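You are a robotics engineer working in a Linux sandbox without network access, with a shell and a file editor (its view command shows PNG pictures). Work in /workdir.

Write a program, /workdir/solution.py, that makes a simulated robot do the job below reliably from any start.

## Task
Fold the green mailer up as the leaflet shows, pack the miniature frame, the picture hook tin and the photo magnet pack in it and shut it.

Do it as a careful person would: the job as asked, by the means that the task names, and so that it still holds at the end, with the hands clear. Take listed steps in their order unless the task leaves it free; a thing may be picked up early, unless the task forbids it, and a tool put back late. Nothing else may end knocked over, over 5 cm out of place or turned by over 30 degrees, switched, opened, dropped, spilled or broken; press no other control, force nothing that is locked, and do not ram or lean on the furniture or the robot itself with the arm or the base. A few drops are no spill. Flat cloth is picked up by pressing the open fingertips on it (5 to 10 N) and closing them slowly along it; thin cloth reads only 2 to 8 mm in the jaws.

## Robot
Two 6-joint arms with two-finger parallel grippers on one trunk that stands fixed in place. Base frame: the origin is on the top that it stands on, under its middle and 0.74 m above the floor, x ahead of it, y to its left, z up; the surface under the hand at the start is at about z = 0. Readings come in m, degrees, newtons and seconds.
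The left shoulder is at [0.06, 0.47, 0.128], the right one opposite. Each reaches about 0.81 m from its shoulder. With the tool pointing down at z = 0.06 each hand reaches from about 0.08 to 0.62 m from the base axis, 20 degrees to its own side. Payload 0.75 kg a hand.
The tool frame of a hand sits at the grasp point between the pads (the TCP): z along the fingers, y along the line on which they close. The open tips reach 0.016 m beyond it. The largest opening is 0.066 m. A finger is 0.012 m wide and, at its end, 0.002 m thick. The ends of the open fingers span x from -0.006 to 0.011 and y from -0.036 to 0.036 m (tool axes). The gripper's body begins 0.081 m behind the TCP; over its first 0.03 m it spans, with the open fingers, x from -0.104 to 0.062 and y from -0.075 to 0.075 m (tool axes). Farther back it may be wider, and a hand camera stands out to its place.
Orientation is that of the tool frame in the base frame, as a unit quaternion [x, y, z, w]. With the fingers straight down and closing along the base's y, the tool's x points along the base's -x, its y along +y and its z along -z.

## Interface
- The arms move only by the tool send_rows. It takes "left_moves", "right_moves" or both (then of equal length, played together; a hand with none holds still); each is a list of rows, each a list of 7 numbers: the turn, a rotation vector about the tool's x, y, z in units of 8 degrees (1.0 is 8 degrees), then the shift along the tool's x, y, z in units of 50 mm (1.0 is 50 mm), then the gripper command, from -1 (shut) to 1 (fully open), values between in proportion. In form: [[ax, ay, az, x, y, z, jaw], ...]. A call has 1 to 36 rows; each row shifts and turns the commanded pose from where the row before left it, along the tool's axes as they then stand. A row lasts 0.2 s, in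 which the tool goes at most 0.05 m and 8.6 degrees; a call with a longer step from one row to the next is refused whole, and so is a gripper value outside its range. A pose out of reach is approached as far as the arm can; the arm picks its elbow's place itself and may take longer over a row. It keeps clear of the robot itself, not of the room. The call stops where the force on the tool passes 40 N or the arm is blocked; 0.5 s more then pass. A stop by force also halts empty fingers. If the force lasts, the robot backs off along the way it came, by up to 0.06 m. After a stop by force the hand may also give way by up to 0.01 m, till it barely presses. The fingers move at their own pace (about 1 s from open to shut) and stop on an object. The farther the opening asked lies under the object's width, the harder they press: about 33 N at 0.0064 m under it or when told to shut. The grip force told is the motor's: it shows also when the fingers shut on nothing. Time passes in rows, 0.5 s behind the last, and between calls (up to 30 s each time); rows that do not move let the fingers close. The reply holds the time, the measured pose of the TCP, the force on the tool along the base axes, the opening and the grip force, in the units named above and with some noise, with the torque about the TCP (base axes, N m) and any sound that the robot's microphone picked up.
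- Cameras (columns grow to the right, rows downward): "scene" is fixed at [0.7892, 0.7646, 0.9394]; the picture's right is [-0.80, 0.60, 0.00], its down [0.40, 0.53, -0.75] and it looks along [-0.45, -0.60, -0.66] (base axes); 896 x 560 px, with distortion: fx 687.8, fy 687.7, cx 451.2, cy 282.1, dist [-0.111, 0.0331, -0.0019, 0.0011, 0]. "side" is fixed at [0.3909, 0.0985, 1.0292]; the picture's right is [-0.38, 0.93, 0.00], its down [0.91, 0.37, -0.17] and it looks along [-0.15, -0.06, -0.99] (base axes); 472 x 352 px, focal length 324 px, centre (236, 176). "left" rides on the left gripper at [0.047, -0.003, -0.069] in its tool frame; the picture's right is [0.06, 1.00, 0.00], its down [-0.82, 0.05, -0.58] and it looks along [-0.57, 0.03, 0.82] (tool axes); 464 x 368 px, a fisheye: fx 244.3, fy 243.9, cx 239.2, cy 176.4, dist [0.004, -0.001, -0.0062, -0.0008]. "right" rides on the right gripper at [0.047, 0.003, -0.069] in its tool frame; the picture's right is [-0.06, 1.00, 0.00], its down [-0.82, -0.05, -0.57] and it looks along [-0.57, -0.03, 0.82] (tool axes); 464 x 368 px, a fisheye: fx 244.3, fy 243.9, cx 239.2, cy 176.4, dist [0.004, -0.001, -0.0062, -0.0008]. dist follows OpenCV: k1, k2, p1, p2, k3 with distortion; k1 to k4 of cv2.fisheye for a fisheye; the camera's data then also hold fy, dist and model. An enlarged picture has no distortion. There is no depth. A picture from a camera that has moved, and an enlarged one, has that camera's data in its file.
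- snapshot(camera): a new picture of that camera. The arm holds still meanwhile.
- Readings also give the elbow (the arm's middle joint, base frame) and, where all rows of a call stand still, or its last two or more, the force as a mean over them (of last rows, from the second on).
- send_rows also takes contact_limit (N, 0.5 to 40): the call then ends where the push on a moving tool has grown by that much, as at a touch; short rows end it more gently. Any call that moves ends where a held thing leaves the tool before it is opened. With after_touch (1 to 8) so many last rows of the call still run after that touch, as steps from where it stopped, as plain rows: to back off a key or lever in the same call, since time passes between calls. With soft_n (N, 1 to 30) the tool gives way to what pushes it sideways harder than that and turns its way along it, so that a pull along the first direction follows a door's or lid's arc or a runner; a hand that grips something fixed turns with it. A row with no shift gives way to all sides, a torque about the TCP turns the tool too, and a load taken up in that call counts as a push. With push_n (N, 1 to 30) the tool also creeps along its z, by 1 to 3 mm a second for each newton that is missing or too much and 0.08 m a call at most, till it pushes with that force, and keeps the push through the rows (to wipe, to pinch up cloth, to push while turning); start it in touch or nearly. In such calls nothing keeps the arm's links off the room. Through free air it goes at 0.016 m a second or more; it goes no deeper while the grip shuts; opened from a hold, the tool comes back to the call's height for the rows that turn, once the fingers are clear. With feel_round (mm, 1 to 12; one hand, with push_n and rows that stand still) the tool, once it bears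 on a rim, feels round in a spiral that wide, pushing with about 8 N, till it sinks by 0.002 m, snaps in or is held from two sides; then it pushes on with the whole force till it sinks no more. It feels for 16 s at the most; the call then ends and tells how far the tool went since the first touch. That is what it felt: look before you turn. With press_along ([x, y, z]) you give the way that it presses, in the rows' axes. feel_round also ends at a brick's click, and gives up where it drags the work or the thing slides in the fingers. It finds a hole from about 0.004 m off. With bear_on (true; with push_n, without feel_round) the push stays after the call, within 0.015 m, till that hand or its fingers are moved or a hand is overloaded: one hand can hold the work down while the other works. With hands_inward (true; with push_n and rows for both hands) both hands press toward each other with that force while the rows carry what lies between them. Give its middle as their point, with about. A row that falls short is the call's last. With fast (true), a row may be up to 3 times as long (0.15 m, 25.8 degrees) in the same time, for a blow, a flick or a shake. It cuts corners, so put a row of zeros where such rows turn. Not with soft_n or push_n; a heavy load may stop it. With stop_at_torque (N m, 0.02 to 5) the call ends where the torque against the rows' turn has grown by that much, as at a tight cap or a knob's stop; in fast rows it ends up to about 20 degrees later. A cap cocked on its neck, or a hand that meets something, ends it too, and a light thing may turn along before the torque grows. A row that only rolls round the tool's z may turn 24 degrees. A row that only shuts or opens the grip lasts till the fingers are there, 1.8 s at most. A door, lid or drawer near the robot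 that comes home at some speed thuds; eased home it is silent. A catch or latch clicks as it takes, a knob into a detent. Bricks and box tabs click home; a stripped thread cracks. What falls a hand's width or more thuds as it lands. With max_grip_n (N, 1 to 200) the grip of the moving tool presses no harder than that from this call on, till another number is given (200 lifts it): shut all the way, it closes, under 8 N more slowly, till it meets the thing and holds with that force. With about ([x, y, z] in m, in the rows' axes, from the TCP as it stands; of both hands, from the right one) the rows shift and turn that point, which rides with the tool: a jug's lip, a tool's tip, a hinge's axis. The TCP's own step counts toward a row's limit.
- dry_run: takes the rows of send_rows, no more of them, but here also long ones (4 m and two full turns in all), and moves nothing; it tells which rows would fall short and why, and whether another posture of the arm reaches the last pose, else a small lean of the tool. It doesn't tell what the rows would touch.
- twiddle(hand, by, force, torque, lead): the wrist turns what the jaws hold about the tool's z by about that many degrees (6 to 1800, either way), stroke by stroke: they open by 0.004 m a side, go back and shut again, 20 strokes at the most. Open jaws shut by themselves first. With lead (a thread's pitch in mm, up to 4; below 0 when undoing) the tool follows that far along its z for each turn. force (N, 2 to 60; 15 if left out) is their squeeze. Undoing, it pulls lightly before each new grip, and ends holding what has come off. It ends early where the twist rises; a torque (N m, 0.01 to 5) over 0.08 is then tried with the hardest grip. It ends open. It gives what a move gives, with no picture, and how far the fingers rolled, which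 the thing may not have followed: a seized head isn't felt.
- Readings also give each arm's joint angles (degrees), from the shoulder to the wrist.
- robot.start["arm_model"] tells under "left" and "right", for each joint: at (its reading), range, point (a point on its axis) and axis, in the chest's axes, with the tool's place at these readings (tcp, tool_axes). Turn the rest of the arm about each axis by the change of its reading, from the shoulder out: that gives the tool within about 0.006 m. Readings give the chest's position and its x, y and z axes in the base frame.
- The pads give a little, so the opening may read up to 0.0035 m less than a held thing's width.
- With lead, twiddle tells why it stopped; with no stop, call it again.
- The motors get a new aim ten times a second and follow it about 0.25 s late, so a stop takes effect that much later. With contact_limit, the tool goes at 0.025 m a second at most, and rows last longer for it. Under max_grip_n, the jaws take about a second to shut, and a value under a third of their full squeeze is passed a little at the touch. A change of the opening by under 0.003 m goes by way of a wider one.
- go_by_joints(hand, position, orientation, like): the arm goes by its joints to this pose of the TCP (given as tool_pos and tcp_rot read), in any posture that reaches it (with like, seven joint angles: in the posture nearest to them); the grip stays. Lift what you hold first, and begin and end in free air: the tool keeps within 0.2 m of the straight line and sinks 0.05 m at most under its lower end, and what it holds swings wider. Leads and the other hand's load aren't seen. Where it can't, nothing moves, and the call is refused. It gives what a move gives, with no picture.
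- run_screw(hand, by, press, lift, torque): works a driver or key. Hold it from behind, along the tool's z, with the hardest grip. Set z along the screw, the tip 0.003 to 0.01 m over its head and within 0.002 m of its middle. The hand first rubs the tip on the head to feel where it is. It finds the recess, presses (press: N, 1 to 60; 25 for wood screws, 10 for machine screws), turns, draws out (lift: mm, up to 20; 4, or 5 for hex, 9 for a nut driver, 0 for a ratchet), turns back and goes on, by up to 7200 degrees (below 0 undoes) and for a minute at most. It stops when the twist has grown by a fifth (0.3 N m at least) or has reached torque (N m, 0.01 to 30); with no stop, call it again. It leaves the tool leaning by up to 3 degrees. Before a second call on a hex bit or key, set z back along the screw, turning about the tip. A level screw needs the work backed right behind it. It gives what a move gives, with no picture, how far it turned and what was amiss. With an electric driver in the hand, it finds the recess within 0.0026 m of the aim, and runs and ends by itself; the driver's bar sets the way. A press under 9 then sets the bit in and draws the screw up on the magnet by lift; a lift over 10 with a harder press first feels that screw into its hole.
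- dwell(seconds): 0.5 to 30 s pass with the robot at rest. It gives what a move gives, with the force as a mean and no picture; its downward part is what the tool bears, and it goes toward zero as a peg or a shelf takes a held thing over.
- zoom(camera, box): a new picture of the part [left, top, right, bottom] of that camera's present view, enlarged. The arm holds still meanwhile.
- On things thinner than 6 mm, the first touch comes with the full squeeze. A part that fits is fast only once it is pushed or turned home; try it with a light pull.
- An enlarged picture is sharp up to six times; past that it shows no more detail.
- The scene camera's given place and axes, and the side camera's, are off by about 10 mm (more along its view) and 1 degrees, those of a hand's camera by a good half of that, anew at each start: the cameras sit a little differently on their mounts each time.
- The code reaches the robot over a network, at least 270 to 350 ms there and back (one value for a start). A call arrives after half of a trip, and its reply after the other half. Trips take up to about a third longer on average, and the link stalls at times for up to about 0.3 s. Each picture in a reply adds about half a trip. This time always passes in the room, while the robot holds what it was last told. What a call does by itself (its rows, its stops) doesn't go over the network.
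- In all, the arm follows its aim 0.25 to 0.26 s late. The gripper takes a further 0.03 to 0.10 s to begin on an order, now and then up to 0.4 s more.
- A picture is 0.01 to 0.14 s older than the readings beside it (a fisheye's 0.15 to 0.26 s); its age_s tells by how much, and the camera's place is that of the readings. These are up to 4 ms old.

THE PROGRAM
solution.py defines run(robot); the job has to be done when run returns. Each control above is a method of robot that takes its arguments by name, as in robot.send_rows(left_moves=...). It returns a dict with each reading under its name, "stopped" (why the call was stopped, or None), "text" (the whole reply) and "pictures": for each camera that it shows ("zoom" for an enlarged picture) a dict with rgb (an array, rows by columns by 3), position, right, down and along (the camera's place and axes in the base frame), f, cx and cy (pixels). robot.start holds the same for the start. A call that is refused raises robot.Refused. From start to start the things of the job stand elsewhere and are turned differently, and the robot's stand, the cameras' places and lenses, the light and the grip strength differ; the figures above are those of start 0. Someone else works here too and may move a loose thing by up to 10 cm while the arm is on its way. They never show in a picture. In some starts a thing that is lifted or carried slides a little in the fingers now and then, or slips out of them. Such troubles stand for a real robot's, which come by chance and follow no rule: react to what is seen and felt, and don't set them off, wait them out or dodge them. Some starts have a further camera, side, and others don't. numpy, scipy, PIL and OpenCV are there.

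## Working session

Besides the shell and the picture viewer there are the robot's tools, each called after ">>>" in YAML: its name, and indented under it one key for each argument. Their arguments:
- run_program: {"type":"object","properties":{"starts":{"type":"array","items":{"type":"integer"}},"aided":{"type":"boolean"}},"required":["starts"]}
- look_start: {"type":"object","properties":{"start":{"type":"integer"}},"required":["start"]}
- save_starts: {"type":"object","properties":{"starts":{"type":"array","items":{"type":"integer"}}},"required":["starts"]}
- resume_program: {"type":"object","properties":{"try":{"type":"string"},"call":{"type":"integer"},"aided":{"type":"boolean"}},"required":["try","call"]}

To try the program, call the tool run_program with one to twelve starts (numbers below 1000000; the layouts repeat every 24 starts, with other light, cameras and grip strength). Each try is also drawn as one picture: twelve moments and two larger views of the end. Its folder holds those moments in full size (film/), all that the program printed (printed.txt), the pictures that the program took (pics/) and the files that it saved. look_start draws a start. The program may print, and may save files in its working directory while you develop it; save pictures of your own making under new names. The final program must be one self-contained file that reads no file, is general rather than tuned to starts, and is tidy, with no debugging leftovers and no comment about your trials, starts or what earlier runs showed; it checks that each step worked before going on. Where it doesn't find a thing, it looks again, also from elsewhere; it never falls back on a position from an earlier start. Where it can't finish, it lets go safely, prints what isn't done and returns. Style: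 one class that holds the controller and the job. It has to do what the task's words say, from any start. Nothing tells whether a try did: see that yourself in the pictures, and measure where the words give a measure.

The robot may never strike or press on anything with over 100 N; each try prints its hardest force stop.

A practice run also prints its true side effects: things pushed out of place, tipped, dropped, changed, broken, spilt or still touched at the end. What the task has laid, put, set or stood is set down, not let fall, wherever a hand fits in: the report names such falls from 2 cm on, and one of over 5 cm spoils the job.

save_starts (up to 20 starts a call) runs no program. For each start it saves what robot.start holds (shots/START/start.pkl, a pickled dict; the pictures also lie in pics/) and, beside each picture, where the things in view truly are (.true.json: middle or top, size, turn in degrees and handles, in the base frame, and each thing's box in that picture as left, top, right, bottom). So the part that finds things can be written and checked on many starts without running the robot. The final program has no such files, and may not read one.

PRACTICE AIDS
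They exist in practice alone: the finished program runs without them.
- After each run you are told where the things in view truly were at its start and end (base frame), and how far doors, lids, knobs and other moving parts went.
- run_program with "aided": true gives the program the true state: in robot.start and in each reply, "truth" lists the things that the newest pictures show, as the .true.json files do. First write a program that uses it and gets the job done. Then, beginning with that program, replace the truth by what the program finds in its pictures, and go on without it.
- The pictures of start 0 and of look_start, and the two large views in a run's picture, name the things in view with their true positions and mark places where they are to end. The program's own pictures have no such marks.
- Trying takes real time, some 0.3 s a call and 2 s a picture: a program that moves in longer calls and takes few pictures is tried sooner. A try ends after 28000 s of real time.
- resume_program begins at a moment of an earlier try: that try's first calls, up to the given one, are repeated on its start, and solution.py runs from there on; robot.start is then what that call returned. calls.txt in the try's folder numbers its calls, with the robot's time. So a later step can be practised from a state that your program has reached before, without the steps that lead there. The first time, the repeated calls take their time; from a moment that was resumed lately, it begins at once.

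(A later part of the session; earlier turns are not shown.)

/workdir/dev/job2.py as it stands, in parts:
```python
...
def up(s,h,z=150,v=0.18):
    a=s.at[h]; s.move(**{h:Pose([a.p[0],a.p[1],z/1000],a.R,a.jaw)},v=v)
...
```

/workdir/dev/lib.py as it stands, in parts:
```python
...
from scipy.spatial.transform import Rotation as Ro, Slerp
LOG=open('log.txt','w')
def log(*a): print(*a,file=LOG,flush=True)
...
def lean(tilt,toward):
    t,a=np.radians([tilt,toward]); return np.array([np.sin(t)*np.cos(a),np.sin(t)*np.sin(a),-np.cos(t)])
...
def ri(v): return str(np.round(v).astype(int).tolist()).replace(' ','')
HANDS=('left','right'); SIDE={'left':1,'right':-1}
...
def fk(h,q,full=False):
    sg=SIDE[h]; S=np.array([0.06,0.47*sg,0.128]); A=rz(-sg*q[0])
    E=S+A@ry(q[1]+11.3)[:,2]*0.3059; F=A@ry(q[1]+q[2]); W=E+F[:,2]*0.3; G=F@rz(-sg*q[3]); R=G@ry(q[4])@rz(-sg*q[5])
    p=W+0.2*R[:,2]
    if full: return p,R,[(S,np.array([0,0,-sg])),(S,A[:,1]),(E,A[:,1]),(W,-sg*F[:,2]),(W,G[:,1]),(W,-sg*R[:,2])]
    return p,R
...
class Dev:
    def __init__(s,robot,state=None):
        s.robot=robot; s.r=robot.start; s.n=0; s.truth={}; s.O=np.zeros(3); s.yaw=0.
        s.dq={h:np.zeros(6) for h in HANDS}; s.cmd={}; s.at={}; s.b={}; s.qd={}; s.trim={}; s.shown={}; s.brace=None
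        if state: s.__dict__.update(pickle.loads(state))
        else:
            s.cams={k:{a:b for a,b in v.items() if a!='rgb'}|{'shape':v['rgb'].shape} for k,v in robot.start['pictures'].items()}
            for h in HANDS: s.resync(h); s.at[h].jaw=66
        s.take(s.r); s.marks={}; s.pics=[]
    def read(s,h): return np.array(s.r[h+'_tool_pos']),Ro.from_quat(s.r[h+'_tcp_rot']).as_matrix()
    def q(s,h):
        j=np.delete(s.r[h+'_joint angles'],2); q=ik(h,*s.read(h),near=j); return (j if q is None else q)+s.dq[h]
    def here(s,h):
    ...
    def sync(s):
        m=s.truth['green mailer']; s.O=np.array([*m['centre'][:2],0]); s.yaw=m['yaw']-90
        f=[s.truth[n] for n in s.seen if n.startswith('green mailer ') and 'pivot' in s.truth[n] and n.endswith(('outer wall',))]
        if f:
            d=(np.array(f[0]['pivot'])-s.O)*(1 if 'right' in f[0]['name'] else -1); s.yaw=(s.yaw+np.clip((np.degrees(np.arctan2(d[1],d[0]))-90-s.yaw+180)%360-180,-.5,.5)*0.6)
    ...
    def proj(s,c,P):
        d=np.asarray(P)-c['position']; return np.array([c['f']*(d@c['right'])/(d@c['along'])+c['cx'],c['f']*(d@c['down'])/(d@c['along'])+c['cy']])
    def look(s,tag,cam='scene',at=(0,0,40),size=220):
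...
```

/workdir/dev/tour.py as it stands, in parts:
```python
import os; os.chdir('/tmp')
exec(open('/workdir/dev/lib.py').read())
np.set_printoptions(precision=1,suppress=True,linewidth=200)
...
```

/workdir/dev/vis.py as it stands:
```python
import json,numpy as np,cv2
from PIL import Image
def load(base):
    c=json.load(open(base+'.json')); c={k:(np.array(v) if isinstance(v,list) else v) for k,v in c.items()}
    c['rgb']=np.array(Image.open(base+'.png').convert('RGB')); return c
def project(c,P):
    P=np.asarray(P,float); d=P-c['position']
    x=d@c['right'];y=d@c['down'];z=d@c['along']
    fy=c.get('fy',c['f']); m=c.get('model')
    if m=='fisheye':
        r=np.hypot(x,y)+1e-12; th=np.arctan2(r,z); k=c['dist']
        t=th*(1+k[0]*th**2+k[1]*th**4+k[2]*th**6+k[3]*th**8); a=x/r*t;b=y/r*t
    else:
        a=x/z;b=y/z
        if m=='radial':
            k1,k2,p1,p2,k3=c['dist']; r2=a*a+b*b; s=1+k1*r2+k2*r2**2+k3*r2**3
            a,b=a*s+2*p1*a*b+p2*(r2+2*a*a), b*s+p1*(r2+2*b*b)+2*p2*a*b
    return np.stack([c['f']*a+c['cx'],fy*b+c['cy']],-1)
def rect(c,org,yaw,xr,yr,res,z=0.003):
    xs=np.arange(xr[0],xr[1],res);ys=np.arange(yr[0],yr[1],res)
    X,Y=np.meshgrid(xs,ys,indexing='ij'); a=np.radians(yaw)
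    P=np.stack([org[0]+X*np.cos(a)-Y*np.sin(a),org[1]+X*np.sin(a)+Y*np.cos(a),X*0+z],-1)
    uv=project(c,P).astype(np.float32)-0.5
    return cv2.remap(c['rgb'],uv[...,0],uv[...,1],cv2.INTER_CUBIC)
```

View /tmp/a.jpg

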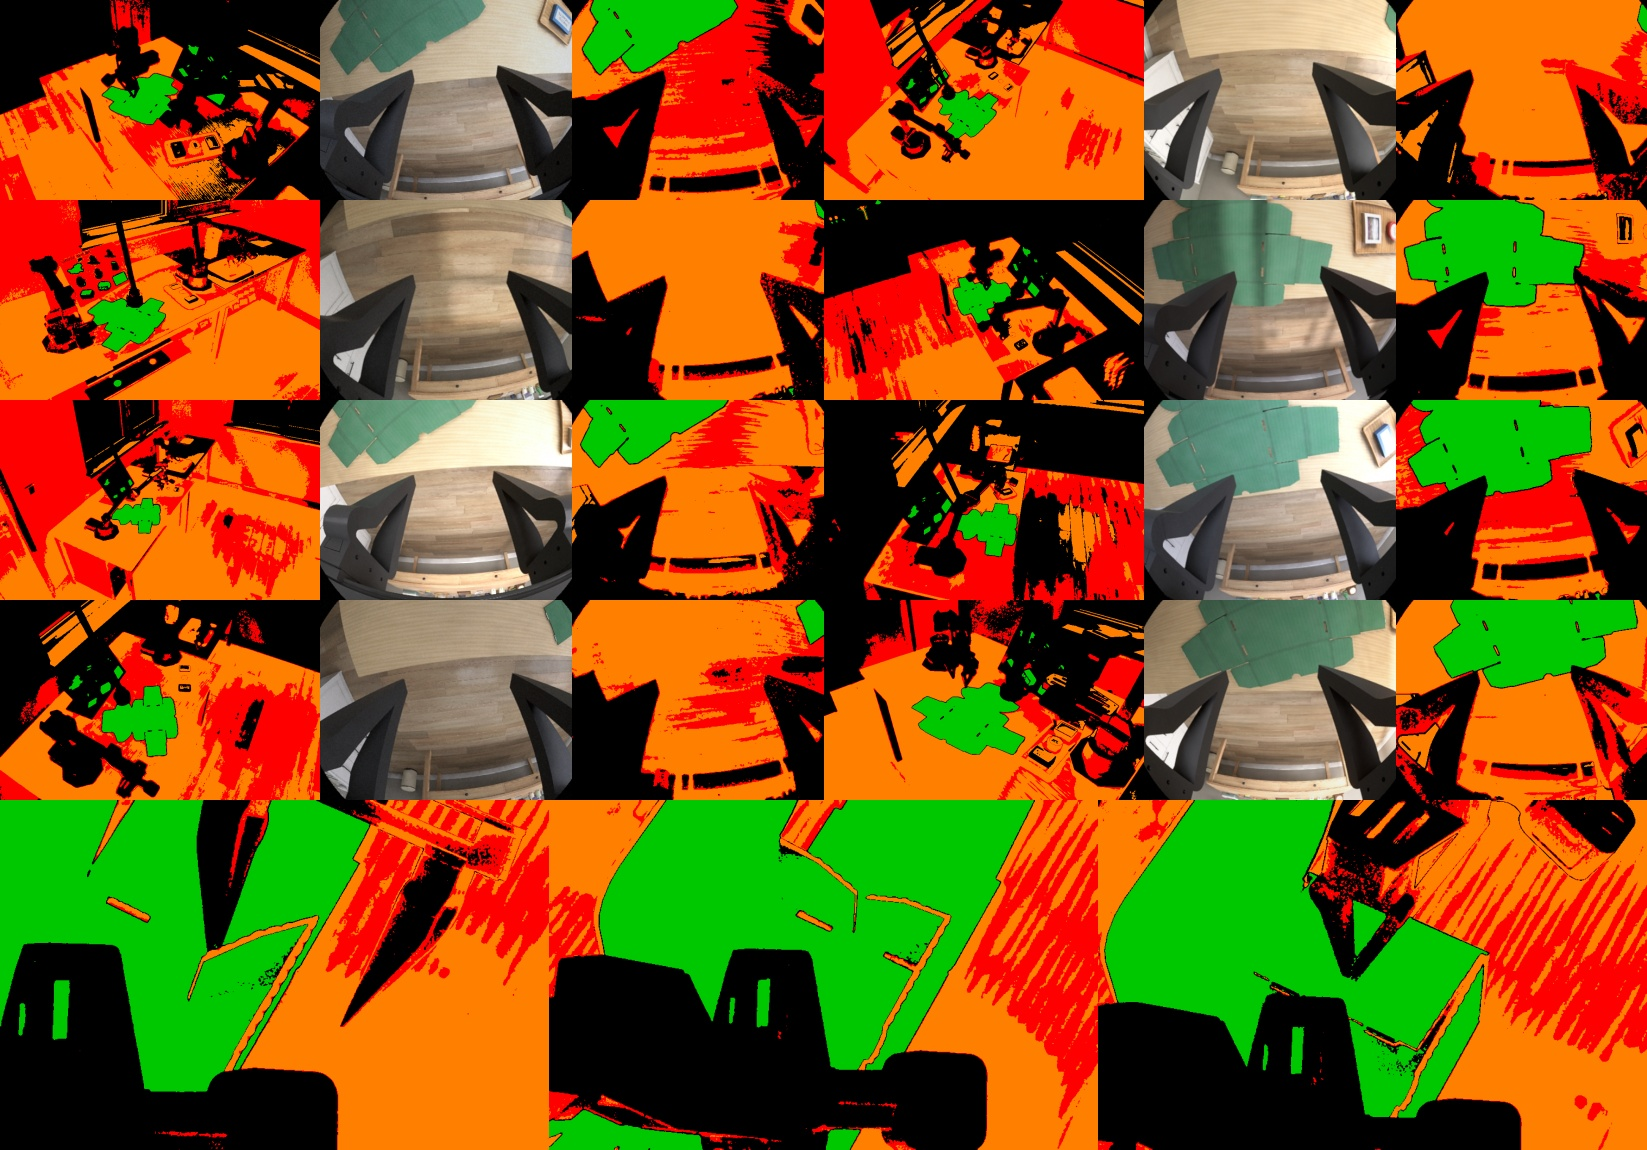

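```bash
cd /workdir && cat > /tmp/c.py <<'E'
import cv2,numpy as np,json,sys
sys.path.insert(0,'/workdir/dev')
from vis import *
exec(open('/workdir/dev/lib.py').read().replace("LOG=open('log.txt','w')",""))
ims=[];worst=0
for s in range(24):
    st=pickle.load(open(f'shots/{s}/start.pkl','rb'))
    for h in HANDS: worst=max(worst,np.linalg.norm(fk(h,np.delete(st[h+'_joint angles'],2))[0]-st[h+'_tool_pos']))
    T={t['name']:t for t in json.load(open(f'shots/{s}/pics/000_scene.true.json'))['things']}
    c=T['gift tray']['centre']
    ims.append(rect(st['pictures']['left' if s!=21 else 'right'],c,T['gift tray']['yaw'],(-.09,.09),(-.16,.16),.001,.021)[...,::-1])
    print(s,ri(np.array(st['left_tool_pos'])*1000),ri(np.array(st['right_tool_pos'])*1000),'box',ri(np.array(T['green mailer']['centre'][:2])*1000),round(T['green mailer']['yaw']-90),'tray',ri(np.array(c[:2])*1000),T['gift tray']['yaw'],'cam',ri(st['pictures']['scene']['position']*1000))
print(worst)
cv2.imwrite('/tmp/a.jpg',np.vstack([np.hstack(ims[i:i+6]) for i in range(0,24,6)]))
E
python3 /tmp/c.py
```

```text
0 [331,327,253] [351,-36,205] box [234,-135] 24 tray [203,284] -114.0 cam [789,765,939]Traceback (most recent call last):
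  File "/tmp/c.py", line 10, in <module>
    c=T['gift tray']['centre']
      ~^^^^^^^^^^^^^
KeyError: 'gift tray'
```

View /tmp/a.jpg

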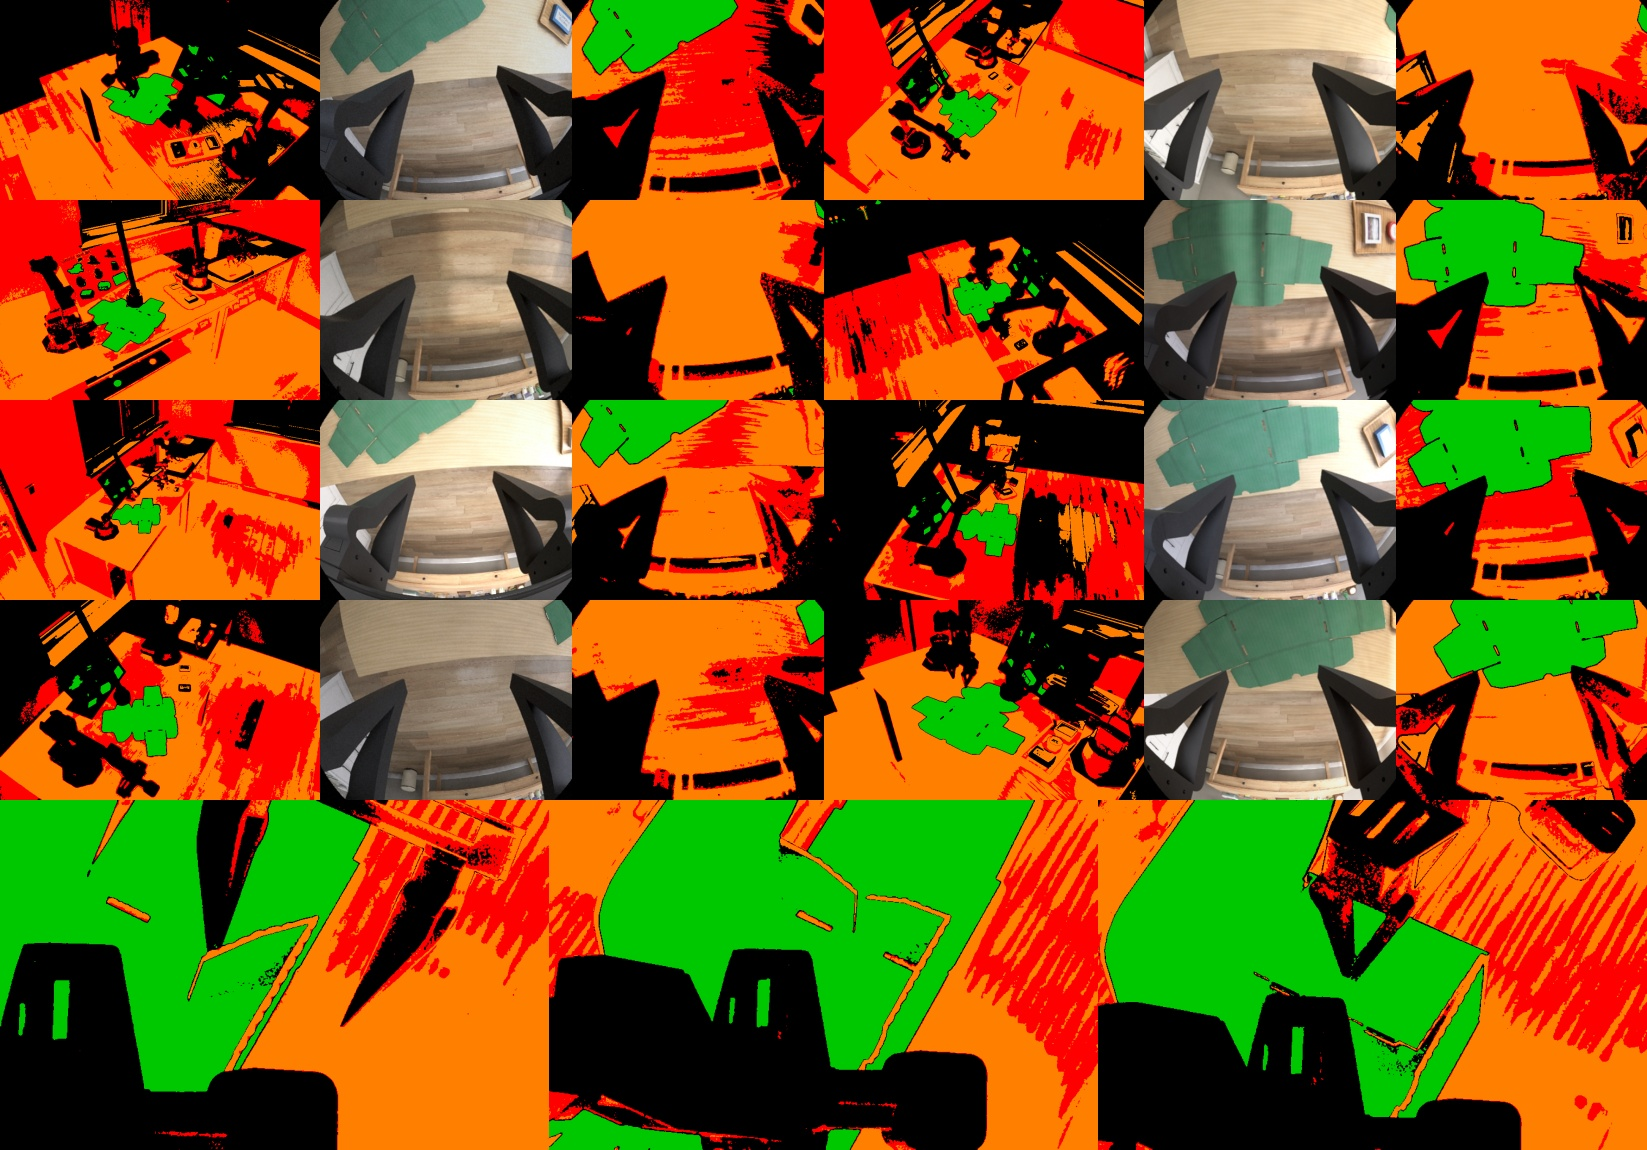

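```bash
cd /workdir && sed -i "s#    T={t\['name'\].*#    T={t['name']:t for f in __import__('glob').glob(f'shots/{s}/pics/*.true.json') for t in json.load(open(f))['things']}#; s#c=T\['gift tray'\]\['centre'\]#T['gift tray']=T['picture hook tin']; c=T['gift tray']['centre']#" /tmp/c.py && python3 /tmp/c.py && cp /tmp/a.jpg /tmp/items.jpg
```

```text
0 [331,327,253] [351,-36,205] box [234,-135] 24 tray [203,284] -114.0 cam [789,765,939]
1 [346,440,277] [288,14,205] box [278,-39] 14 tray [110,320] -87.0 cam [1020,1159,1164]
2 [349,464,318] [396,-470,203] box [241,-77] 4 tray [312,382] -179.0 cam [519,-529,971]
3 [311,409,299] [395,-469,203] box [262,-66] -10 tray [286,320] 75.0 cam [834,-886,1520]
4 [336,494,245] [395,-470,203] box [320,-36] -13 tray [89,310] -93.0 cam [598,469,920]
5 [333,473,245] [395,-470,203] box [156,-89] 24 tray [102,301] -94.0 cam [1074,-599,876]
6 [377,365,296] [396,-470,204] box [290,-61] -21 tray [258,335] -23.0 cam [508,-628,847]
7 [413,429,268] [289,12,205] box [318,-109] -7 tray [238,322] 6.0 cam [825,1045,1321]
8 [354,458,228] [396,-470,203] box [185,-67] -8 tray [162,310] 92.0 cam [485,-477,948]
9 [299,293,325] [351,-35,205] box [271,-109] -10 tray [275,328] -46.0 cam [701,-394,874]
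10 [246,373,324] [289,4,205] box [249,-27] -30 tray [113,295] 110.0 cam [1157,1437,1344]
11 [280,217,294] [352,-21,205] box [241,-129] 26 tray [253,308] 103.0 cam [1120,-1566,1425]
12 [295,330,331] [289,14,194] box [245,-146] -23 tray [282,342] -45.0 cam [886,-824,904]
13 [388,364,287] [288,-22,205] box [301,-123] 3 tray [257,321] -144.0 cam [446,-1252,1247]
14 [274,224,329] [352,-27,206] box [216,-95] -23 tray [120,230] -89.0 cam [724,-428,705]
15 [276,406,282] [289,9,205] box [266,-94] -27 tray [262,380] 180.0 cam [880,663,1086]
16 [291,301,322] [395,-469,203] box [246,-76] -23 tray [98,305] -92.0 cam [1007,769,1339]
17 [259,375,303] [396,-470,203] box [191,-23] 26 tray [107,278] -76.0 cam [750,-448,756]
18 [288,205,287] [278,-77,244] box [307,-112] 17 tray [270,248] -95.0 cam [722,-650,609]
19 [326,381,274] [396,-471,203] box [237,-27] 33 tray [267,327] -155.0 cam [665,-697,1189]
20 [290,382,257] [395,-470,204] box [203,-39] -5 tray [96,269] -76.0 cam [196,-633,896]
21 [396,469,241] [275,-408,248] box [137,65] -189 tray [294,-409] 18.0 cam [-183,-748,749]
22 [308,426,280] [289,7,204] box [276,5] 16 tray [113,315] -84.0 cam [714,591,651]
23 [312,486,243] [396,-470,203] box [199,-87] -25 tray [217,385] 167.0 cam [564,-594,821]
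0.001177416250081517
```

View /tmp/items.jpg

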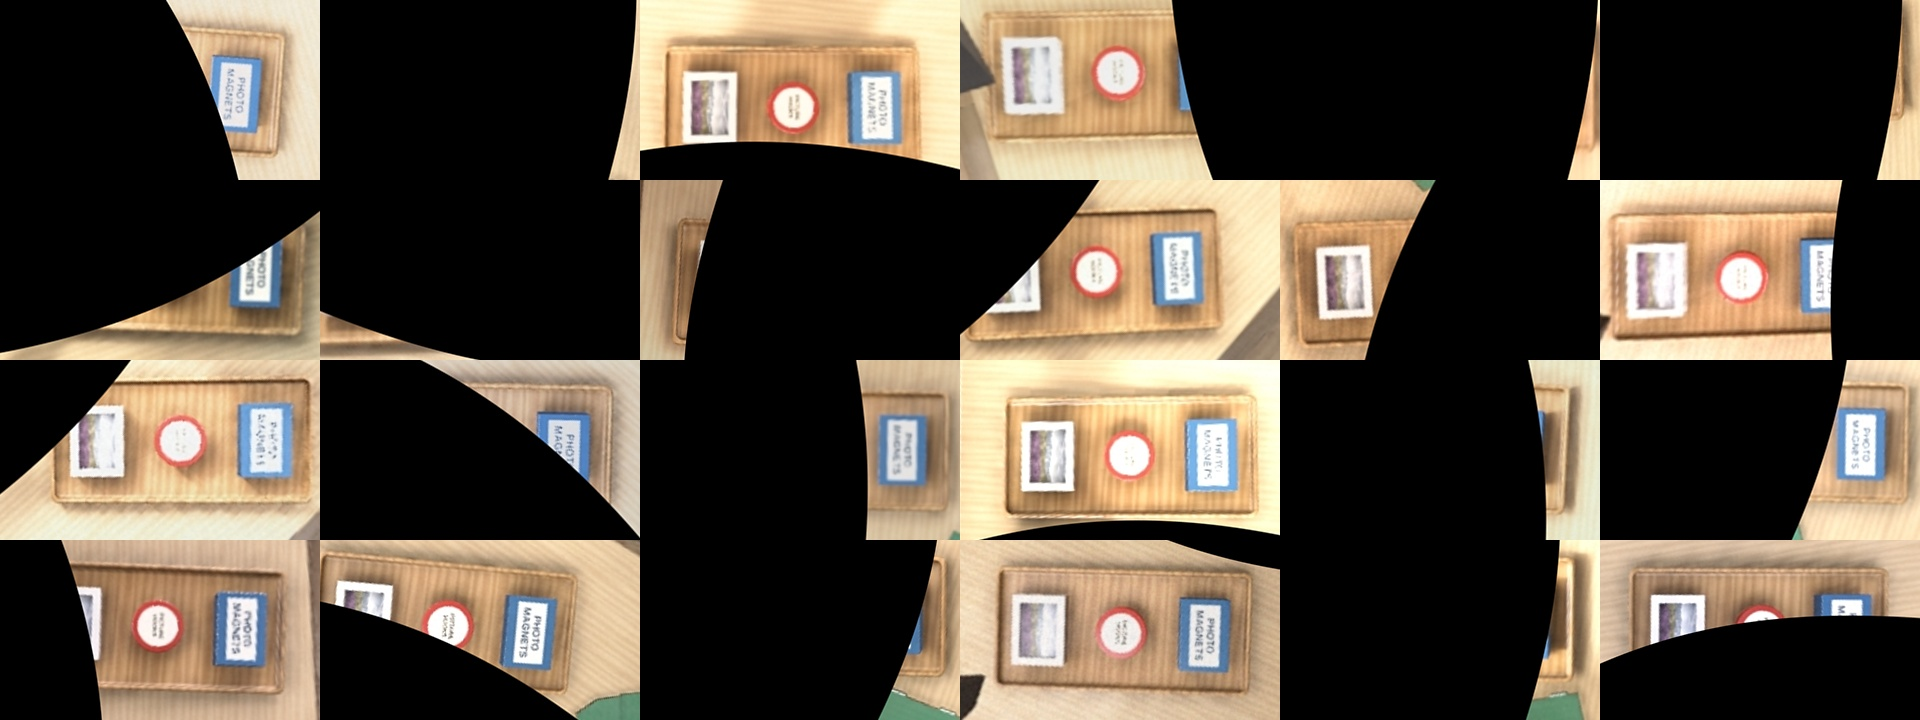

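```bash
mkdir -p /workdir/dev/src && cd /workdir/dev/src && cat > a_head.py <<'E'
"""Folds the green mailer up, packs three things in it and shuts it.

Lengths are in mm, angles in degrees, forces in N. The mailer's own frame lies under the middle of its base, with
X toward the front wall, Y toward the left arm and Z up. A jointed model of the card is fitted to the pictures:
it gives the mailer's place and the angle of each crease, and the flat blank serves to calibrate arms and cameras.
"""
from collections import namedtuple

import cv2
import numpy as np
from scipy.spatial.transform import Rotation

Pose = namedtuple('Pose', 'tip axes jaw force', defaults=(0, np.zeros(3)))
Camera = namedtuple('Camera', 'place axes twists')
Fit = namedtuple('Fit', 'state spread hits misses')

HANDS = ('left', 'right')
SIDE = {'left': 1, 'right': -1}
HAND_AT = {1: 'left', -1: 'right'}
SUFFIX = {1: '+', -1: '-'}
UP = np.array([0., 0., 1.])

UPPER_ARM, FOREARM, HAND_LENGTH, TIP = 305.9, 300., 215., 15.
JOINT_LOW = np.array([-175, -104, 2, -175, -105, -175])
JOINT_HIGH = np.array([175, 70, 178, 175, 126, 175])
JOINT_STIFFNESS = np.array([43, 265, 227, 10, 37, 10.4]) * 1000     # N mm per radian
OPEN = 66

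# Length, width and colour of the things to pack, in their order.
THINGS = {'miniature frame': (72, 54, 'white'), 'picture hook tin': (52, 52, 'red'),
          'photo magnet pack': (74, 50, 'blue')}
THING_HEIGHT = 16
THING_TOP = 21


def unit(vector):
    vector = np.asarray(vector, float)
    return vector / (np.linalg.norm(vector, axis=-1, keepdims=True) + 1e-9)


def sin(angle):
    return np.sin(np.radians(angle))


def cos(angle):
    return np.cos(np.radians(angle))


def bearing(vector):
    return np.degrees(np.arctan2(vector[1], vector[0]))


def wrap(angle, period=360):
    return (angle + period / 2) % period - period / 2


def rx(angle):
    return np.array([[1, 0, 0], [0, cos(angle), -sin(angle)], [0, sin(angle), cos(angle)]])


def ry(angle):
    return np.array([[cos(angle), 0, sin(angle)], [0, 1, 0], [-sin(angle), 0, cos(angle)]])


def rz(angle):
    return np.array([[cos(angle), -sin(angle), 0], [sin(angle), cos(angle), 0], [0, 0, 1]])


def rotation(vector):
    return Rotation.from_rotvec(vector, degrees=True).as_matrix()


def turn_between(start, end):
    return Rotation.from_matrix(start.T @ end).as_rotvec(degrees=True)


def tool(tilt, toward, roll=0):
    """Tool axes with the wrist leaning toward an azimuth; at roll 0 the jaws close in the plane of the lean."""
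    return rz(toward) @ ry(tilt) @ np.array([[0, 1, 0], [1, 0, 0], [0, 0, -1.]]) @ rz(roll)


def arc(outward, radius, angle):
    """The point of a flap at a radius from its hinge, when it is lifted by an angle."""
    return radius * (cos(angle) * np.asarray(outward, float) + sin(angle) * UP)


def sweep(make, table, step=10):
    """Poses made from the rows of a table, filled in so that its first column changes by a step at most."""
    table = np.array(table, float)
    poses = [make(*table[0])]
    for start, end in zip(table, table[1:]):
        count = max(1, int(np.ceil(abs(end[0] - start[0]) / step)))
        poses += [make(*row) for row in np.linspace(start, end, count + 1)[1:]]
    return poses


def forward(hand, joints):
    """Fingertip point, tool axes, and a point and the axis of each joint."""
    side = SIDE[hand]
    shoulder = np.array([60, 470 * side, 128.])
    swung = rz(-side * joints[0])
    elbow = shoulder + UPPER_ARM * swung @ ry(joints[1] + 11.3)[:, 2]
    forearm = swung @ ry(joints[1] + joints[2])
    wrist = elbow + FOREARM * forearm[:, 2]
    rolled = forearm @ rz(-side * joints[3])
    axes = rolled @ ry(joints[4]) @ rz(-side * joints[5])
    points = np.array([shoulder, shoulder, elbow, wrist, wrist, wrist])
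    lines = np.array([-side * UP, swung[:, 1], swung[:, 1], -side * forearm[:, 2], rolled[:, 1], -side * axes[:, 2]])
    return wrist + HAND_LENGTH * axes[:, 2], axes, points, lines


def flip_wrist(joints):
    return wrap(joints * [1, 1, 1, 1, -1, 1] + [0, 0, 0, 180, 0, 180])


def inverse(hand, tip, axes, near=None):
    """Joint angles for a fingertip pose, on the wrist branch nearest to some given ones."""
    side = SIDE[hand]
    wrist = tip - HAND_LENGTH * axes[:, 2] - [60, 470 * side, 128]
    out, span = np.hypot(*wrist[:2]), np.linalg.norm(wrist)
    if span > UPPER_ARM + FOREARM:
        raise RuntimeError(f'the {hand} hand cannot reach that far')
    bend = np.degrees(np.arccos((UPPER_ARM ** 2 + span ** 2 - FOREARM ** 2) / (2 * UPPER_ARM * span)))
    upper = bearing([wrist[2], out]) - bend
    fore = bearing([wrist[2] - UPPER_ARM * cos(upper), out - UPPER_ARM * sin(upper)])
    rest = (rz(bearing(wrist)) @ ry(fore)).T @ axes
    joints = np.array([-side * bearing(wrist), upper - 11.3, fore - upper + 11.3, -side * bearing(rest[:, 2]),
                       np.degrees(np.arccos(np.clip(rest[2, 2], -1, 1))), -side * bearing([-rest[2, 0], rest[2, 1]])])
    if near is None:
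        return joints
    return min((near + wrap(choice - near) for choice in (joints, flip_wrist(joints))),
               key=lambda choice: abs(choice - near).sum())


def lag(joints, way):
    """How far the soft joints rest from their aim, by weight and by friction against the way they last moved."""
    load = 6.3 * sin(joints[1] + 11.3) + 3.8 * sin(joints[1] + joints[2])
    friction = np.array([0.12, 0.247 + 0.079 * load, 0.47, 0.29, 0.22, 0.22])
    return np.array([0.07, 0.153 * load - 0.265, 0.08, -0.88, 0.11, 0.34]) - way * friction


def draw_blank():
    """Each panel of the flat blank: its parent, a point of its crease, the way it extends, and its outline."""
    def both(half):
        return half + [(x, -y) for x, y in half[::-1]]

    panels = {
        'base': (None, (0, 0), (1, 0), both([(-56.5, 93.2), (56.5, 93.2)])),
        'front': ('base', (56.5, 0), (1, 0), both([(56.5, 91.6), (127.5, 91.6), (127.5, 11), (121, 9), (116.5, 1)])),
        'back': ('base', (-56.5, 0), (-1, 0), both([(-56.5, 91.6), (-127.3, 91.6)])),
        'lid': ('back', (-127.3, 0), (-1, 0), both([(-127.3, 83), (-236, 83)])),
        'tuck': ('lid', (-236, 0), (-1, 0),
                 both([(-236, 78), (-280, 78), (-287.5, 76.5), (-294, 72), (-298.5, 65.5), (-300, 58)]))}
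    ear = [(59, 90), (59, 140), (63, 143.8), (109, 143.8), (123, 119), (125, 90)]
    wing = [(-229, 82), (-206.3, 145.5), (-175, 145.5), (-155.6, 129), (-143, 116), (-136, 105.5), (-130.5, 92),
            (-129.5, 82)]
    inner = [(54, 171.2), (51, 242.5), (41, 242.5), (40, 245.5), (19, 245.5), (18, 242.5)]
    for side, sign in SUFFIX.items():
        for name, parent, crease, outline in (
                ('front ear', 'front', 90, ear),
                ('back ear', 'back', 90, [(-x, y) for x, y in ear]),
                ('wing', 'lid', 82, wing),
                ('outer', 'base', 93.2, [(-57.5, 93.2), (-57.5, 164.3), (57.5, 164.3), (57.5, 93.2)]),
                ('top', 'outer' + sign, 164.3, [(-56, 164.3), (-54, 171.2), (54, 171.2), (56, 164.3)]),
                ('inner', 'top' + sign, 171.2, inner + [(-x, y) for x, y in inner[::-1]])):
            panels[name + sign] = (parent, (0, side * crease), (0, side), [(x, side * y) for x, y in outline])
    return panels


BLANK = draw_blank()
PANELS = list(BLANK)
OUTLINES = [np.array(BLANK[name][3], float) for name in PANELS]
PARENTS = [PANELS.index(BLANK[name][0] or 'base') for name in PANELS]
CREASE_POINTS = np.array([(*BLANK[name][1], 1.5) for name in PANELS])
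CREASE_AXES = np.cross([(*BLANK[name][2], 0) for name in PANELS], UP)
SLOTS = [np.array([(-12, -2.5), (12, -2.5), (12, 2.5), (-12, 2.5)]) + (x, y)
         for x in (-29.5, 29.5) for y in (-87.7, 87.7)]

# The estimated state: the mailer's x, y and yaw, its creases, then the errors of each arm and camera.
CREASE = {name: 2 + index for index, name in enumerate(PANELS) if index}
CREASES = slice(3, 19)
ERRORS = {'left': slice(19, 31), 'right': slice(31, 43), 'scene': slice(43, 49)}
ERROR_SPREAD = np.array(([2.] * 6 + [6.] * 3 + [0.5] * 3) * 2 + [12.] * 3 + [1.] * 3)
STATE_SIZE = 49


def paint_blank():
    """The panels' numbers on a half-millimetre grid round the blank, with -1 where there is no card."""
    grid = np.zeros((1280, 1280), np.uint8)
    for number, outline in [*enumerate(OUTLINES, 1), *((0, slot) for slot in SLOTS)]:
        cv2.fillPoly(grid, [np.int32((outline + 319.75) * 32)], number, shift=4)
    return grid.astype(int) - 1


PANEL_GRID = paint_blank()


def panel_at(points):
    cells = np.clip((points[..., :2] + 320) * 2, 0, 1279).astype(int)
    return PANEL_GRID[cells[..., 1], cells[..., 0]]


def sample_edges():
    """Points along all edges of the panels, with their panels and the ways out of the card."""
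    rows = []
    for panel, outline, turn in [*((i, o, 1) for i, o in enumerate(OUTLINES)), *((0, slot, -1) for slot in SLOTS)]:
        turn *= np.sign(cv2.contourArea(np.float32(outline), True))
        for start, end in zip(outline, np.roll(outline, -1, 0)):
            length, along = np.linalg.norm(end - start), unit(end - start)
            count = int((length + 0.5) / 5)
            rows += [(panel, *(start + along * length * (i + 0.5) / count), 1.5, turn * along[1], -turn * along[0], 0)
                     for i in range(count)]
    rows = np.array(rows)
    return rows[:, 0].astype(int), rows[:, 1:4], rows[:, 4:]


def carried_by():
    """For each panel, which creases move it."""
    moved = np.eye(len(PANELS))
    for panel in range(1, len(PANELS)):
        moved[panel] += moved[PARENTS[panel]]
    return moved[:, 1:]


EDGE_PANELS, EDGE_POINTS, EDGE_OUTWARD = sample_edges()
EDGE_IS_CUT = panel_at(EDGE_POINTS + EDGE_OUTWARD) < 0
CARRIED_BY = carried_by()


def fold(state):
    """Axes and origins that take each panel from the flat blank to its place."""
    turns = rotation(CREASE_AXES * np.r_[0, state[CREASES]][:, None])
    axes, origins = [rz(state[2])], [np.array([*state[:2], 0])]
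    for parent, point, turn in zip(PARENTS[1:], CREASE_POINTS[1:], turns[1:]):
        origins.append(origins[parent] + axes[parent] @ (point - turn @ point))
        axes.append(axes[parent] @ turn)
    return np.array(axes), np.array(origins)


def folded(angles):
    """The same in the mailer's own frame, for given angles of creases, by the panels' names."""
    state = np.zeros(STATE_SIZE)
    state[[CREASE[name] for name in angles]] = list(angles.values())
    return dict(zip(PANELS, zip(*fold(state))))


def apply(axes, vectors):
    return np.einsum('nij,nj->ni', axes, vectors)


def turning(points, axes):
    """Twists (velocity of the origin, spin) for one degree about each of some lines."""
    return np.radians(np.c_[np.cross(points, axes), axes])


def shifting(axes):
    return np.c_[axes, np.zeros_like(axes)]


def card_distance(panels, eye, points):
    """How far the sight from an eye toward each point goes till it meets card."""
    axes, origins = panels
    start = np.einsum('pji,pj->pi', axes, eye - origins)[:, None]
    sight = unit(points - eye) @ axes
    distance = (1.5 - start[..., 2]) / (sight[..., 2] + 1e-9)
    met = panel_at(start + sight * distance[..., None]) == np.arange(len(PANELS))[:, None]
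    return np.where(met & (distance > 0), distance, np.inf).min(0)


def ramp(value, low, high):
    return np.clip((value - low) / (high - low), 0, 1)


def colours(rgb):
    """How much each pixel looks like each of the colours that matter; the robot is none of them."""
    red, green, blue = cv2.split(cv2.GaussianBlur(np.float32(rgb), (0, 0), 0.7))
    warmth, greenness = (red - blue) / (red + blue + 40), (green - red) / (green + red + 20)
    return {'card': ramp(greenness, 0.05, 0.13) * ramp(green - blue, -6, 2),
            'wood': np.maximum(ramp(warmth, 0.04, 0.09), ramp(red, 140, 170)) * ramp(-greenness, -0.04, -0.01),
            'red': ramp(-greenness, 0.2, 0.3),
            'blue': ramp(-warmth, 0.1, 0.2) * ramp(blue - green, 0, 10),
            'white': ramp(-abs(warmth), -0.14, -0.08) * ramp(red, 70, 100),
            'tint': green - red,
            'light': np.log(red + green + 20)}


def sample(image, pixels):
    """An image's values at an array of pixel positions, zero outside it."""
    return cv2.remap(image, np.float32(np.clip(pixels - 0.5, -9, 9999)), None, cv2.INTER_LINEAR)


E
cat > b_see.py <<'E'
class MailerPacker:
    """The controller of the two arms, the sight, and the job."""

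    def __init__(self, robot):
        self.robot = robot
        self.reading = robot.start
        self.state = np.zeros(STATE_SIZE)
        self.spread = np.zeros(STATE_SIZE)
        self.scene = robot.start['pictures']['scene']
        self.mounts = {}
        self.table_edge = None
        self.holder = None
        self.goal, self.sent, self.aimed, self.way = {}, {}, {}, {}
        for hand in HANDS:
            tip, axes = self.read(hand)
            picture = robot.start['pictures'][hand]
            place, sight = self.placed(picture)
            self.mounts[hand] = (axes.T @ (place - tip), axes.T @ sight)
            self.goal[hand] = Pose(tip, axes, OPEN)
            self.anchor(hand)

    # Pictures

    @staticmethod
    def placed(picture):
        return 1000 * np.array(picture['position']), np.array([picture[k] for k in ('right', 'down', 'along')]).T

    def view_of(self, name, picture):
        """A picture without distortion, sorted into colours, with what places its camera."""
        rgb, focal, centre = picture['rgb'], picture['f'], np.array([picture['cx'], picture['cy']])
        if picture.get('model'):
            lens = np.array([[focal, 0, centre[0] - 0.5], [0, picture['fy'], centre[1] - 0.5], [0, 0, 1]])
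            fisheye = picture['model'] == 'fisheye'
            size = (660, 480) if fisheye else rgb.shape[1::-1]
            centre = np.array(size) / 2
            plain = np.array([[focal, 0, centre[0] - 0.5], [0, focal, centre[1] - 0.5], [0, 0, 1]])
            make_maps = (cv2.fisheye if fisheye else cv2).initUndistortRectifyMap
            maps = make_maps(lens, np.array(picture['dist']), np.eye(3), plain, size, cv2.CV_32FC1)
            rgb = cv2.remap(rgb, *maps, cv2.INTER_CUBIC)
        view = {'name': name, 'focal': focal, 'centre': centre, 'size': np.array(rgb.shape[1::-1]), **colours(rgb)}
        if name in HANDS:
            view['joints'] = self.read_joints(name)
        return view

    def hand_view(self, hand):
        return self.view_of(hand, self.call('snapshot', camera=hand)['pictures'][hand])

    def scene_view(self, middle, radius):
        """The scene camera's enlarged view of a ball."""
        place, axes = self.placed(self.scene)
        offset = (middle - place) @ axes
        pixel = self.scene['f'] * offset[:2] / offset[2] + [self.scene['cx'], self.scene['cy']]
        half = self.scene['f'] * radius / offset[2] * np.array([1.3, 0.85])
        size = np.array(self.scene['rgb'].shape[1::-1])
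        box = [*np.clip(pixel - half, 0, size - 40), *np.clip(pixel + half, 40, size)]
        reply = self.call('zoom', camera='scene', box=[int(edge) for edge in box])
        return self.view_of('scene', reply['pictures']['zoom'])

    def camera(self, view, state, slack=np.zeros(6)):
        """Where a view's camera truly is, and its twists for each of its errors and for the view's own slack."""
        errors = state[ERRORS[view['name']]]
        if view['name'] in HANDS:
            tip, carrier, points, lines = forward(view['name'], view['joints'] + errors[:6])
            twists = [turning(points, lines)]
            place, axes = self.mounts[view['name']]
        else:
            tip, carrier, twists = np.zeros(3), np.eye(3), []
            place, axes = self.placed(self.scene)
        place = tip + carrier @ (place + errors[-6:-3]) + slack[:3]
        axes = rotation(slack[3:]) @ carrier @ rotation(errors[-3:]) @ axes
        for ways in (carrier.T, np.eye(3)):
            twists += [shifting(ways), turning(place, ways)]
        return Camera(place, axes, np.vstack(twists))

    @staticmethod
    def project(view, camera, points):
        """Pixels and depths of points."""
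        offsets = (points - camera.place) @ camera.axes
        depths = np.maximum(offsets[..., 2], 1)
        return view['focal'] * offsets[..., :2] / depths[..., None] + view['centre'], depths

    def overhead(self, view, camera, image, middle, half, cell, height=0):
        """An image of a view laid onto a level square: rows run along y, columns along x."""
        steps = np.arange(-half, half + cell / 2, cell)
        x, y = np.meshgrid(middle[0] + steps, middle[1] + steps)
        return sample(image, self.project(view, camera, np.dstack([x, y, np.full_like(x, height)]))[0])

    # The model of the card

    def visible_edges(self, view, camera, state):
        """The edge points where the view should show green card end: their panels, and places in the blank."""
        panels = fold(state)
        axes, origins = panels[0][EDGE_PANELS], panels[1][EDGE_PANELS]
        sight = unit(np.einsum('nji,nj->ni', axes, camera.place - origins) - EDGE_POINTS)
        flat = EDGE_POINTS + 1.5 * np.sign(sight[:, 2:]) * UP
        points, outward = apply(axes, flat) + origins, apply(axes, EDGE_OUTWARD)
        pixels, depths = self.project(view, camera, points)
        keep = np.flatnonzero((abs(pixels - view['size'] / 2) < view['size'] / 2 - 4).all(1) & (depths > 30)
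                              & (abs(sight[:, 2]) > 0.15))
        points, outward, pixels, scale = points[keep], outward[keep], pixels[keep], view['focal'] / depths[keep]
        inside = points - 2 * outward
        hidden = card_distance(panels, camera.place, inside) < np.linalg.norm(inside - camera.place, axis=1) - 4
        clear = np.isinf(card_distance(panels, camera.place, points + 3 * outward))
        cut_shows = EDGE_IS_CUT[keep] & (3 * scale * (sight * EDGE_OUTWARD)[keep].sum(1) > 1.5)
        along = self.project(view, camera, points + np.cross(axes[keep, :, 2], outward))[0] - pixels
        normals = unit(along[:, ::-1] * [1, -1])
        normals *= np.sign(((self.project(view, camera, points + outward)[0] - pixels) * normals).sum(1))[:, None]
        edges = {'panels': EDGE_PANELS[keep], 'flat': flat[keep], 'pixels': pixels, 'normals': normals,
                 'scale': scale, 'clear': clear}
        return {key: value[~hidden & (clear | cut_shows)] for key, value in edges.items()}

    def match_edges(self, view, camera, state, reach):
        """Pair each visible edge point with the nearest place across it where green gives way to wood or cut card."""
        edges = self.visible_edges(view, camera, state)
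        if not len(edges['flat']):
            return None
        limit = np.clip(reach * edges['scale'], 3, 45)[:, None]
        steps = np.arange(-int(limit.max()) - 4, int(limit.max()) + 5)
        lines = edges['pixels'][:, None] + steps[:, None] * edges['normals'][:, None]
        card, wood, tint = (sample(view[name], lines) for name in ('card', 'wood', 'tint'))
        ends = card[:, :-6] * card[:, 1:-5] * np.max([wood[:, 4:-2], wood[:, 5:-1], wood[:, 6:]], axis=0) > 0.4
        nearness = ends * (limit + 1 - abs(steps[3:-3]))
        halfway = steps[1:] - 0.5
        drop = np.maximum(-np.diff(tint), 0) ** 2 * (abs(halfway - steps[3:-3][nearness.argmax(1), None]) < 3.5)
        offsets = (drop * halfway).sum(1) / (drop.sum(1) + 1e-6)
        found = nearness.max(1) > 0
        middle, gap = len(steps) // 2, 4
        wrong = (wood[:, middle - gap] > 0.5) | (edges['clear'] & (card[:, middle:middle + gap + 1].min(1) > 0.5))
        edges['pixels'] = edges['pixels'] + offsets[:, None] * edges['normals']
        close = found & (abs(offsets) < 1 + edges['scale'])
        return {key: value[found] for key, value in edges.items()} | {'hits': close.sum(), 'misses': wrong.sum()}

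    def linearise(self, view, camera, state, match, reach):
        """Weighted misfits of a view's matched edges, and how they change with the mailer and with the camera."""
        axes, origins = fold(state)
        points = apply(axes[match['panels']], match['flat']) + origins[match['panels']]
        pixels, depths = self.project(view, camera, points)
        normals = match['normals']
        misfits = ((pixels - match['pixels']) * normals).sum(1)
        slopes = np.c_[view['focal'] * normals, -((pixels - view['centre']) * normals).sum(1)] / depths[:, None]
        slopes = slopes @ camera.axes.T
        wrenches = np.c_[slopes, np.cross(points, slopes)]
        whole = np.vstack([shifting(np.eye(3)[:2]), turning(origins[:1], UP[None])])
        creases = turning(apply(axes, CREASE_POINTS) + origins, apply(axes, CREASE_AXES))[1:]
        change = np.c_[wrenches @ whole.T, wrenches @ creases.T * CARRIED_BY[match['panels']],
                       -wrenches @ camera.twists.T]
        noise = np.hypot(0.5, 0.4 * match['scale'])
        weights = 0.5 / noise / np.hypot(1, misfits / np.maximum(1.2 * noise, 0.3 * reach * match['scale']))
        return misfits * weights, change * weights[:, None]

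    def fit(self, views, start, prior, spread, reaches=(16, 10, 6, 3, 2), fixed=0):
        """Fit the state, followed by six numbers of slack for each view, to the views' edges.

        The first `fixed` views keep the matches that they have.
        """
        state = start.copy()
        slack_spreads = [[0.8] * 3 + [0.25] * 3 if view['name'] in HANDS else [0.2] * 3 + [0.01] * 3 for view in views]
        stiffness = (np.concatenate([spread, *slack_spreads]) + 1e-4) ** -2
        prior = np.r_[prior[:STATE_SIZE], np.zeros(6 * len(views))]
        for reach in reaches:
            for rematch in (True, False):
                normal, pull = np.diag(stiffness), stiffness * (prior - state)
                for index, view in enumerate(views):
                    slack = STATE_SIZE + 6 * index + np.arange(6)
                    camera = self.camera(view, state, state[slack])
                    if rematch and index >= fixed:
                        view['match'] = self.match_edges(view, camera, state, reach)
                    if view['match']:
                        misfits, change = self.linearise(view, camera, state, view['match'], reach)
                        columns = np.r_[:CREASES.stop, ERRORS[view['name']], slack]
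                        normal[np.ix_(columns, columns)] += change.T @ change
                        pull[columns] -= change.T @ misfits
                state += np.linalg.solve(normal, pull)
        matches = [view['match'] for view in views[fixed:] if view['match']]
        return Fit(state, np.sqrt(np.diag(np.linalg.inv(normal))), sum(match['hits'] for match in matches),
                   sum(match['misses'] for match in matches))

    def search(self, view, state, distance, turns):
        """The x, y and yaw, within a distance and some turns of the state's, where the card best covers the green."""
        camera, cell, half = self.camera(view, state), 4, 340
        evidence = self.overhead(view, camera, view['card'] - view['wood'], state, half + distance, cell)
        steps = np.arange(-distance, distance + 1, cell)
        far = np.hypot(*np.meshgrid(steps, steps))
        best = (-np.inf, None)
        for turn in turns:
            trial = state.copy()
            trial[2] += turn
            shadow = np.zeros((2 * half // cell + 1,) * 2, np.float32)
            for outline, axes, origin in zip(OUTLINES, *fold(trial)):
                sights = np.c_[outline, np.full(len(outline), 1.5)] @ axes.T + origin - camera.place
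                points = camera.place[:2] + sights[:, :2] * camera.place[2] / -sights[:, 2:] - state[:2]
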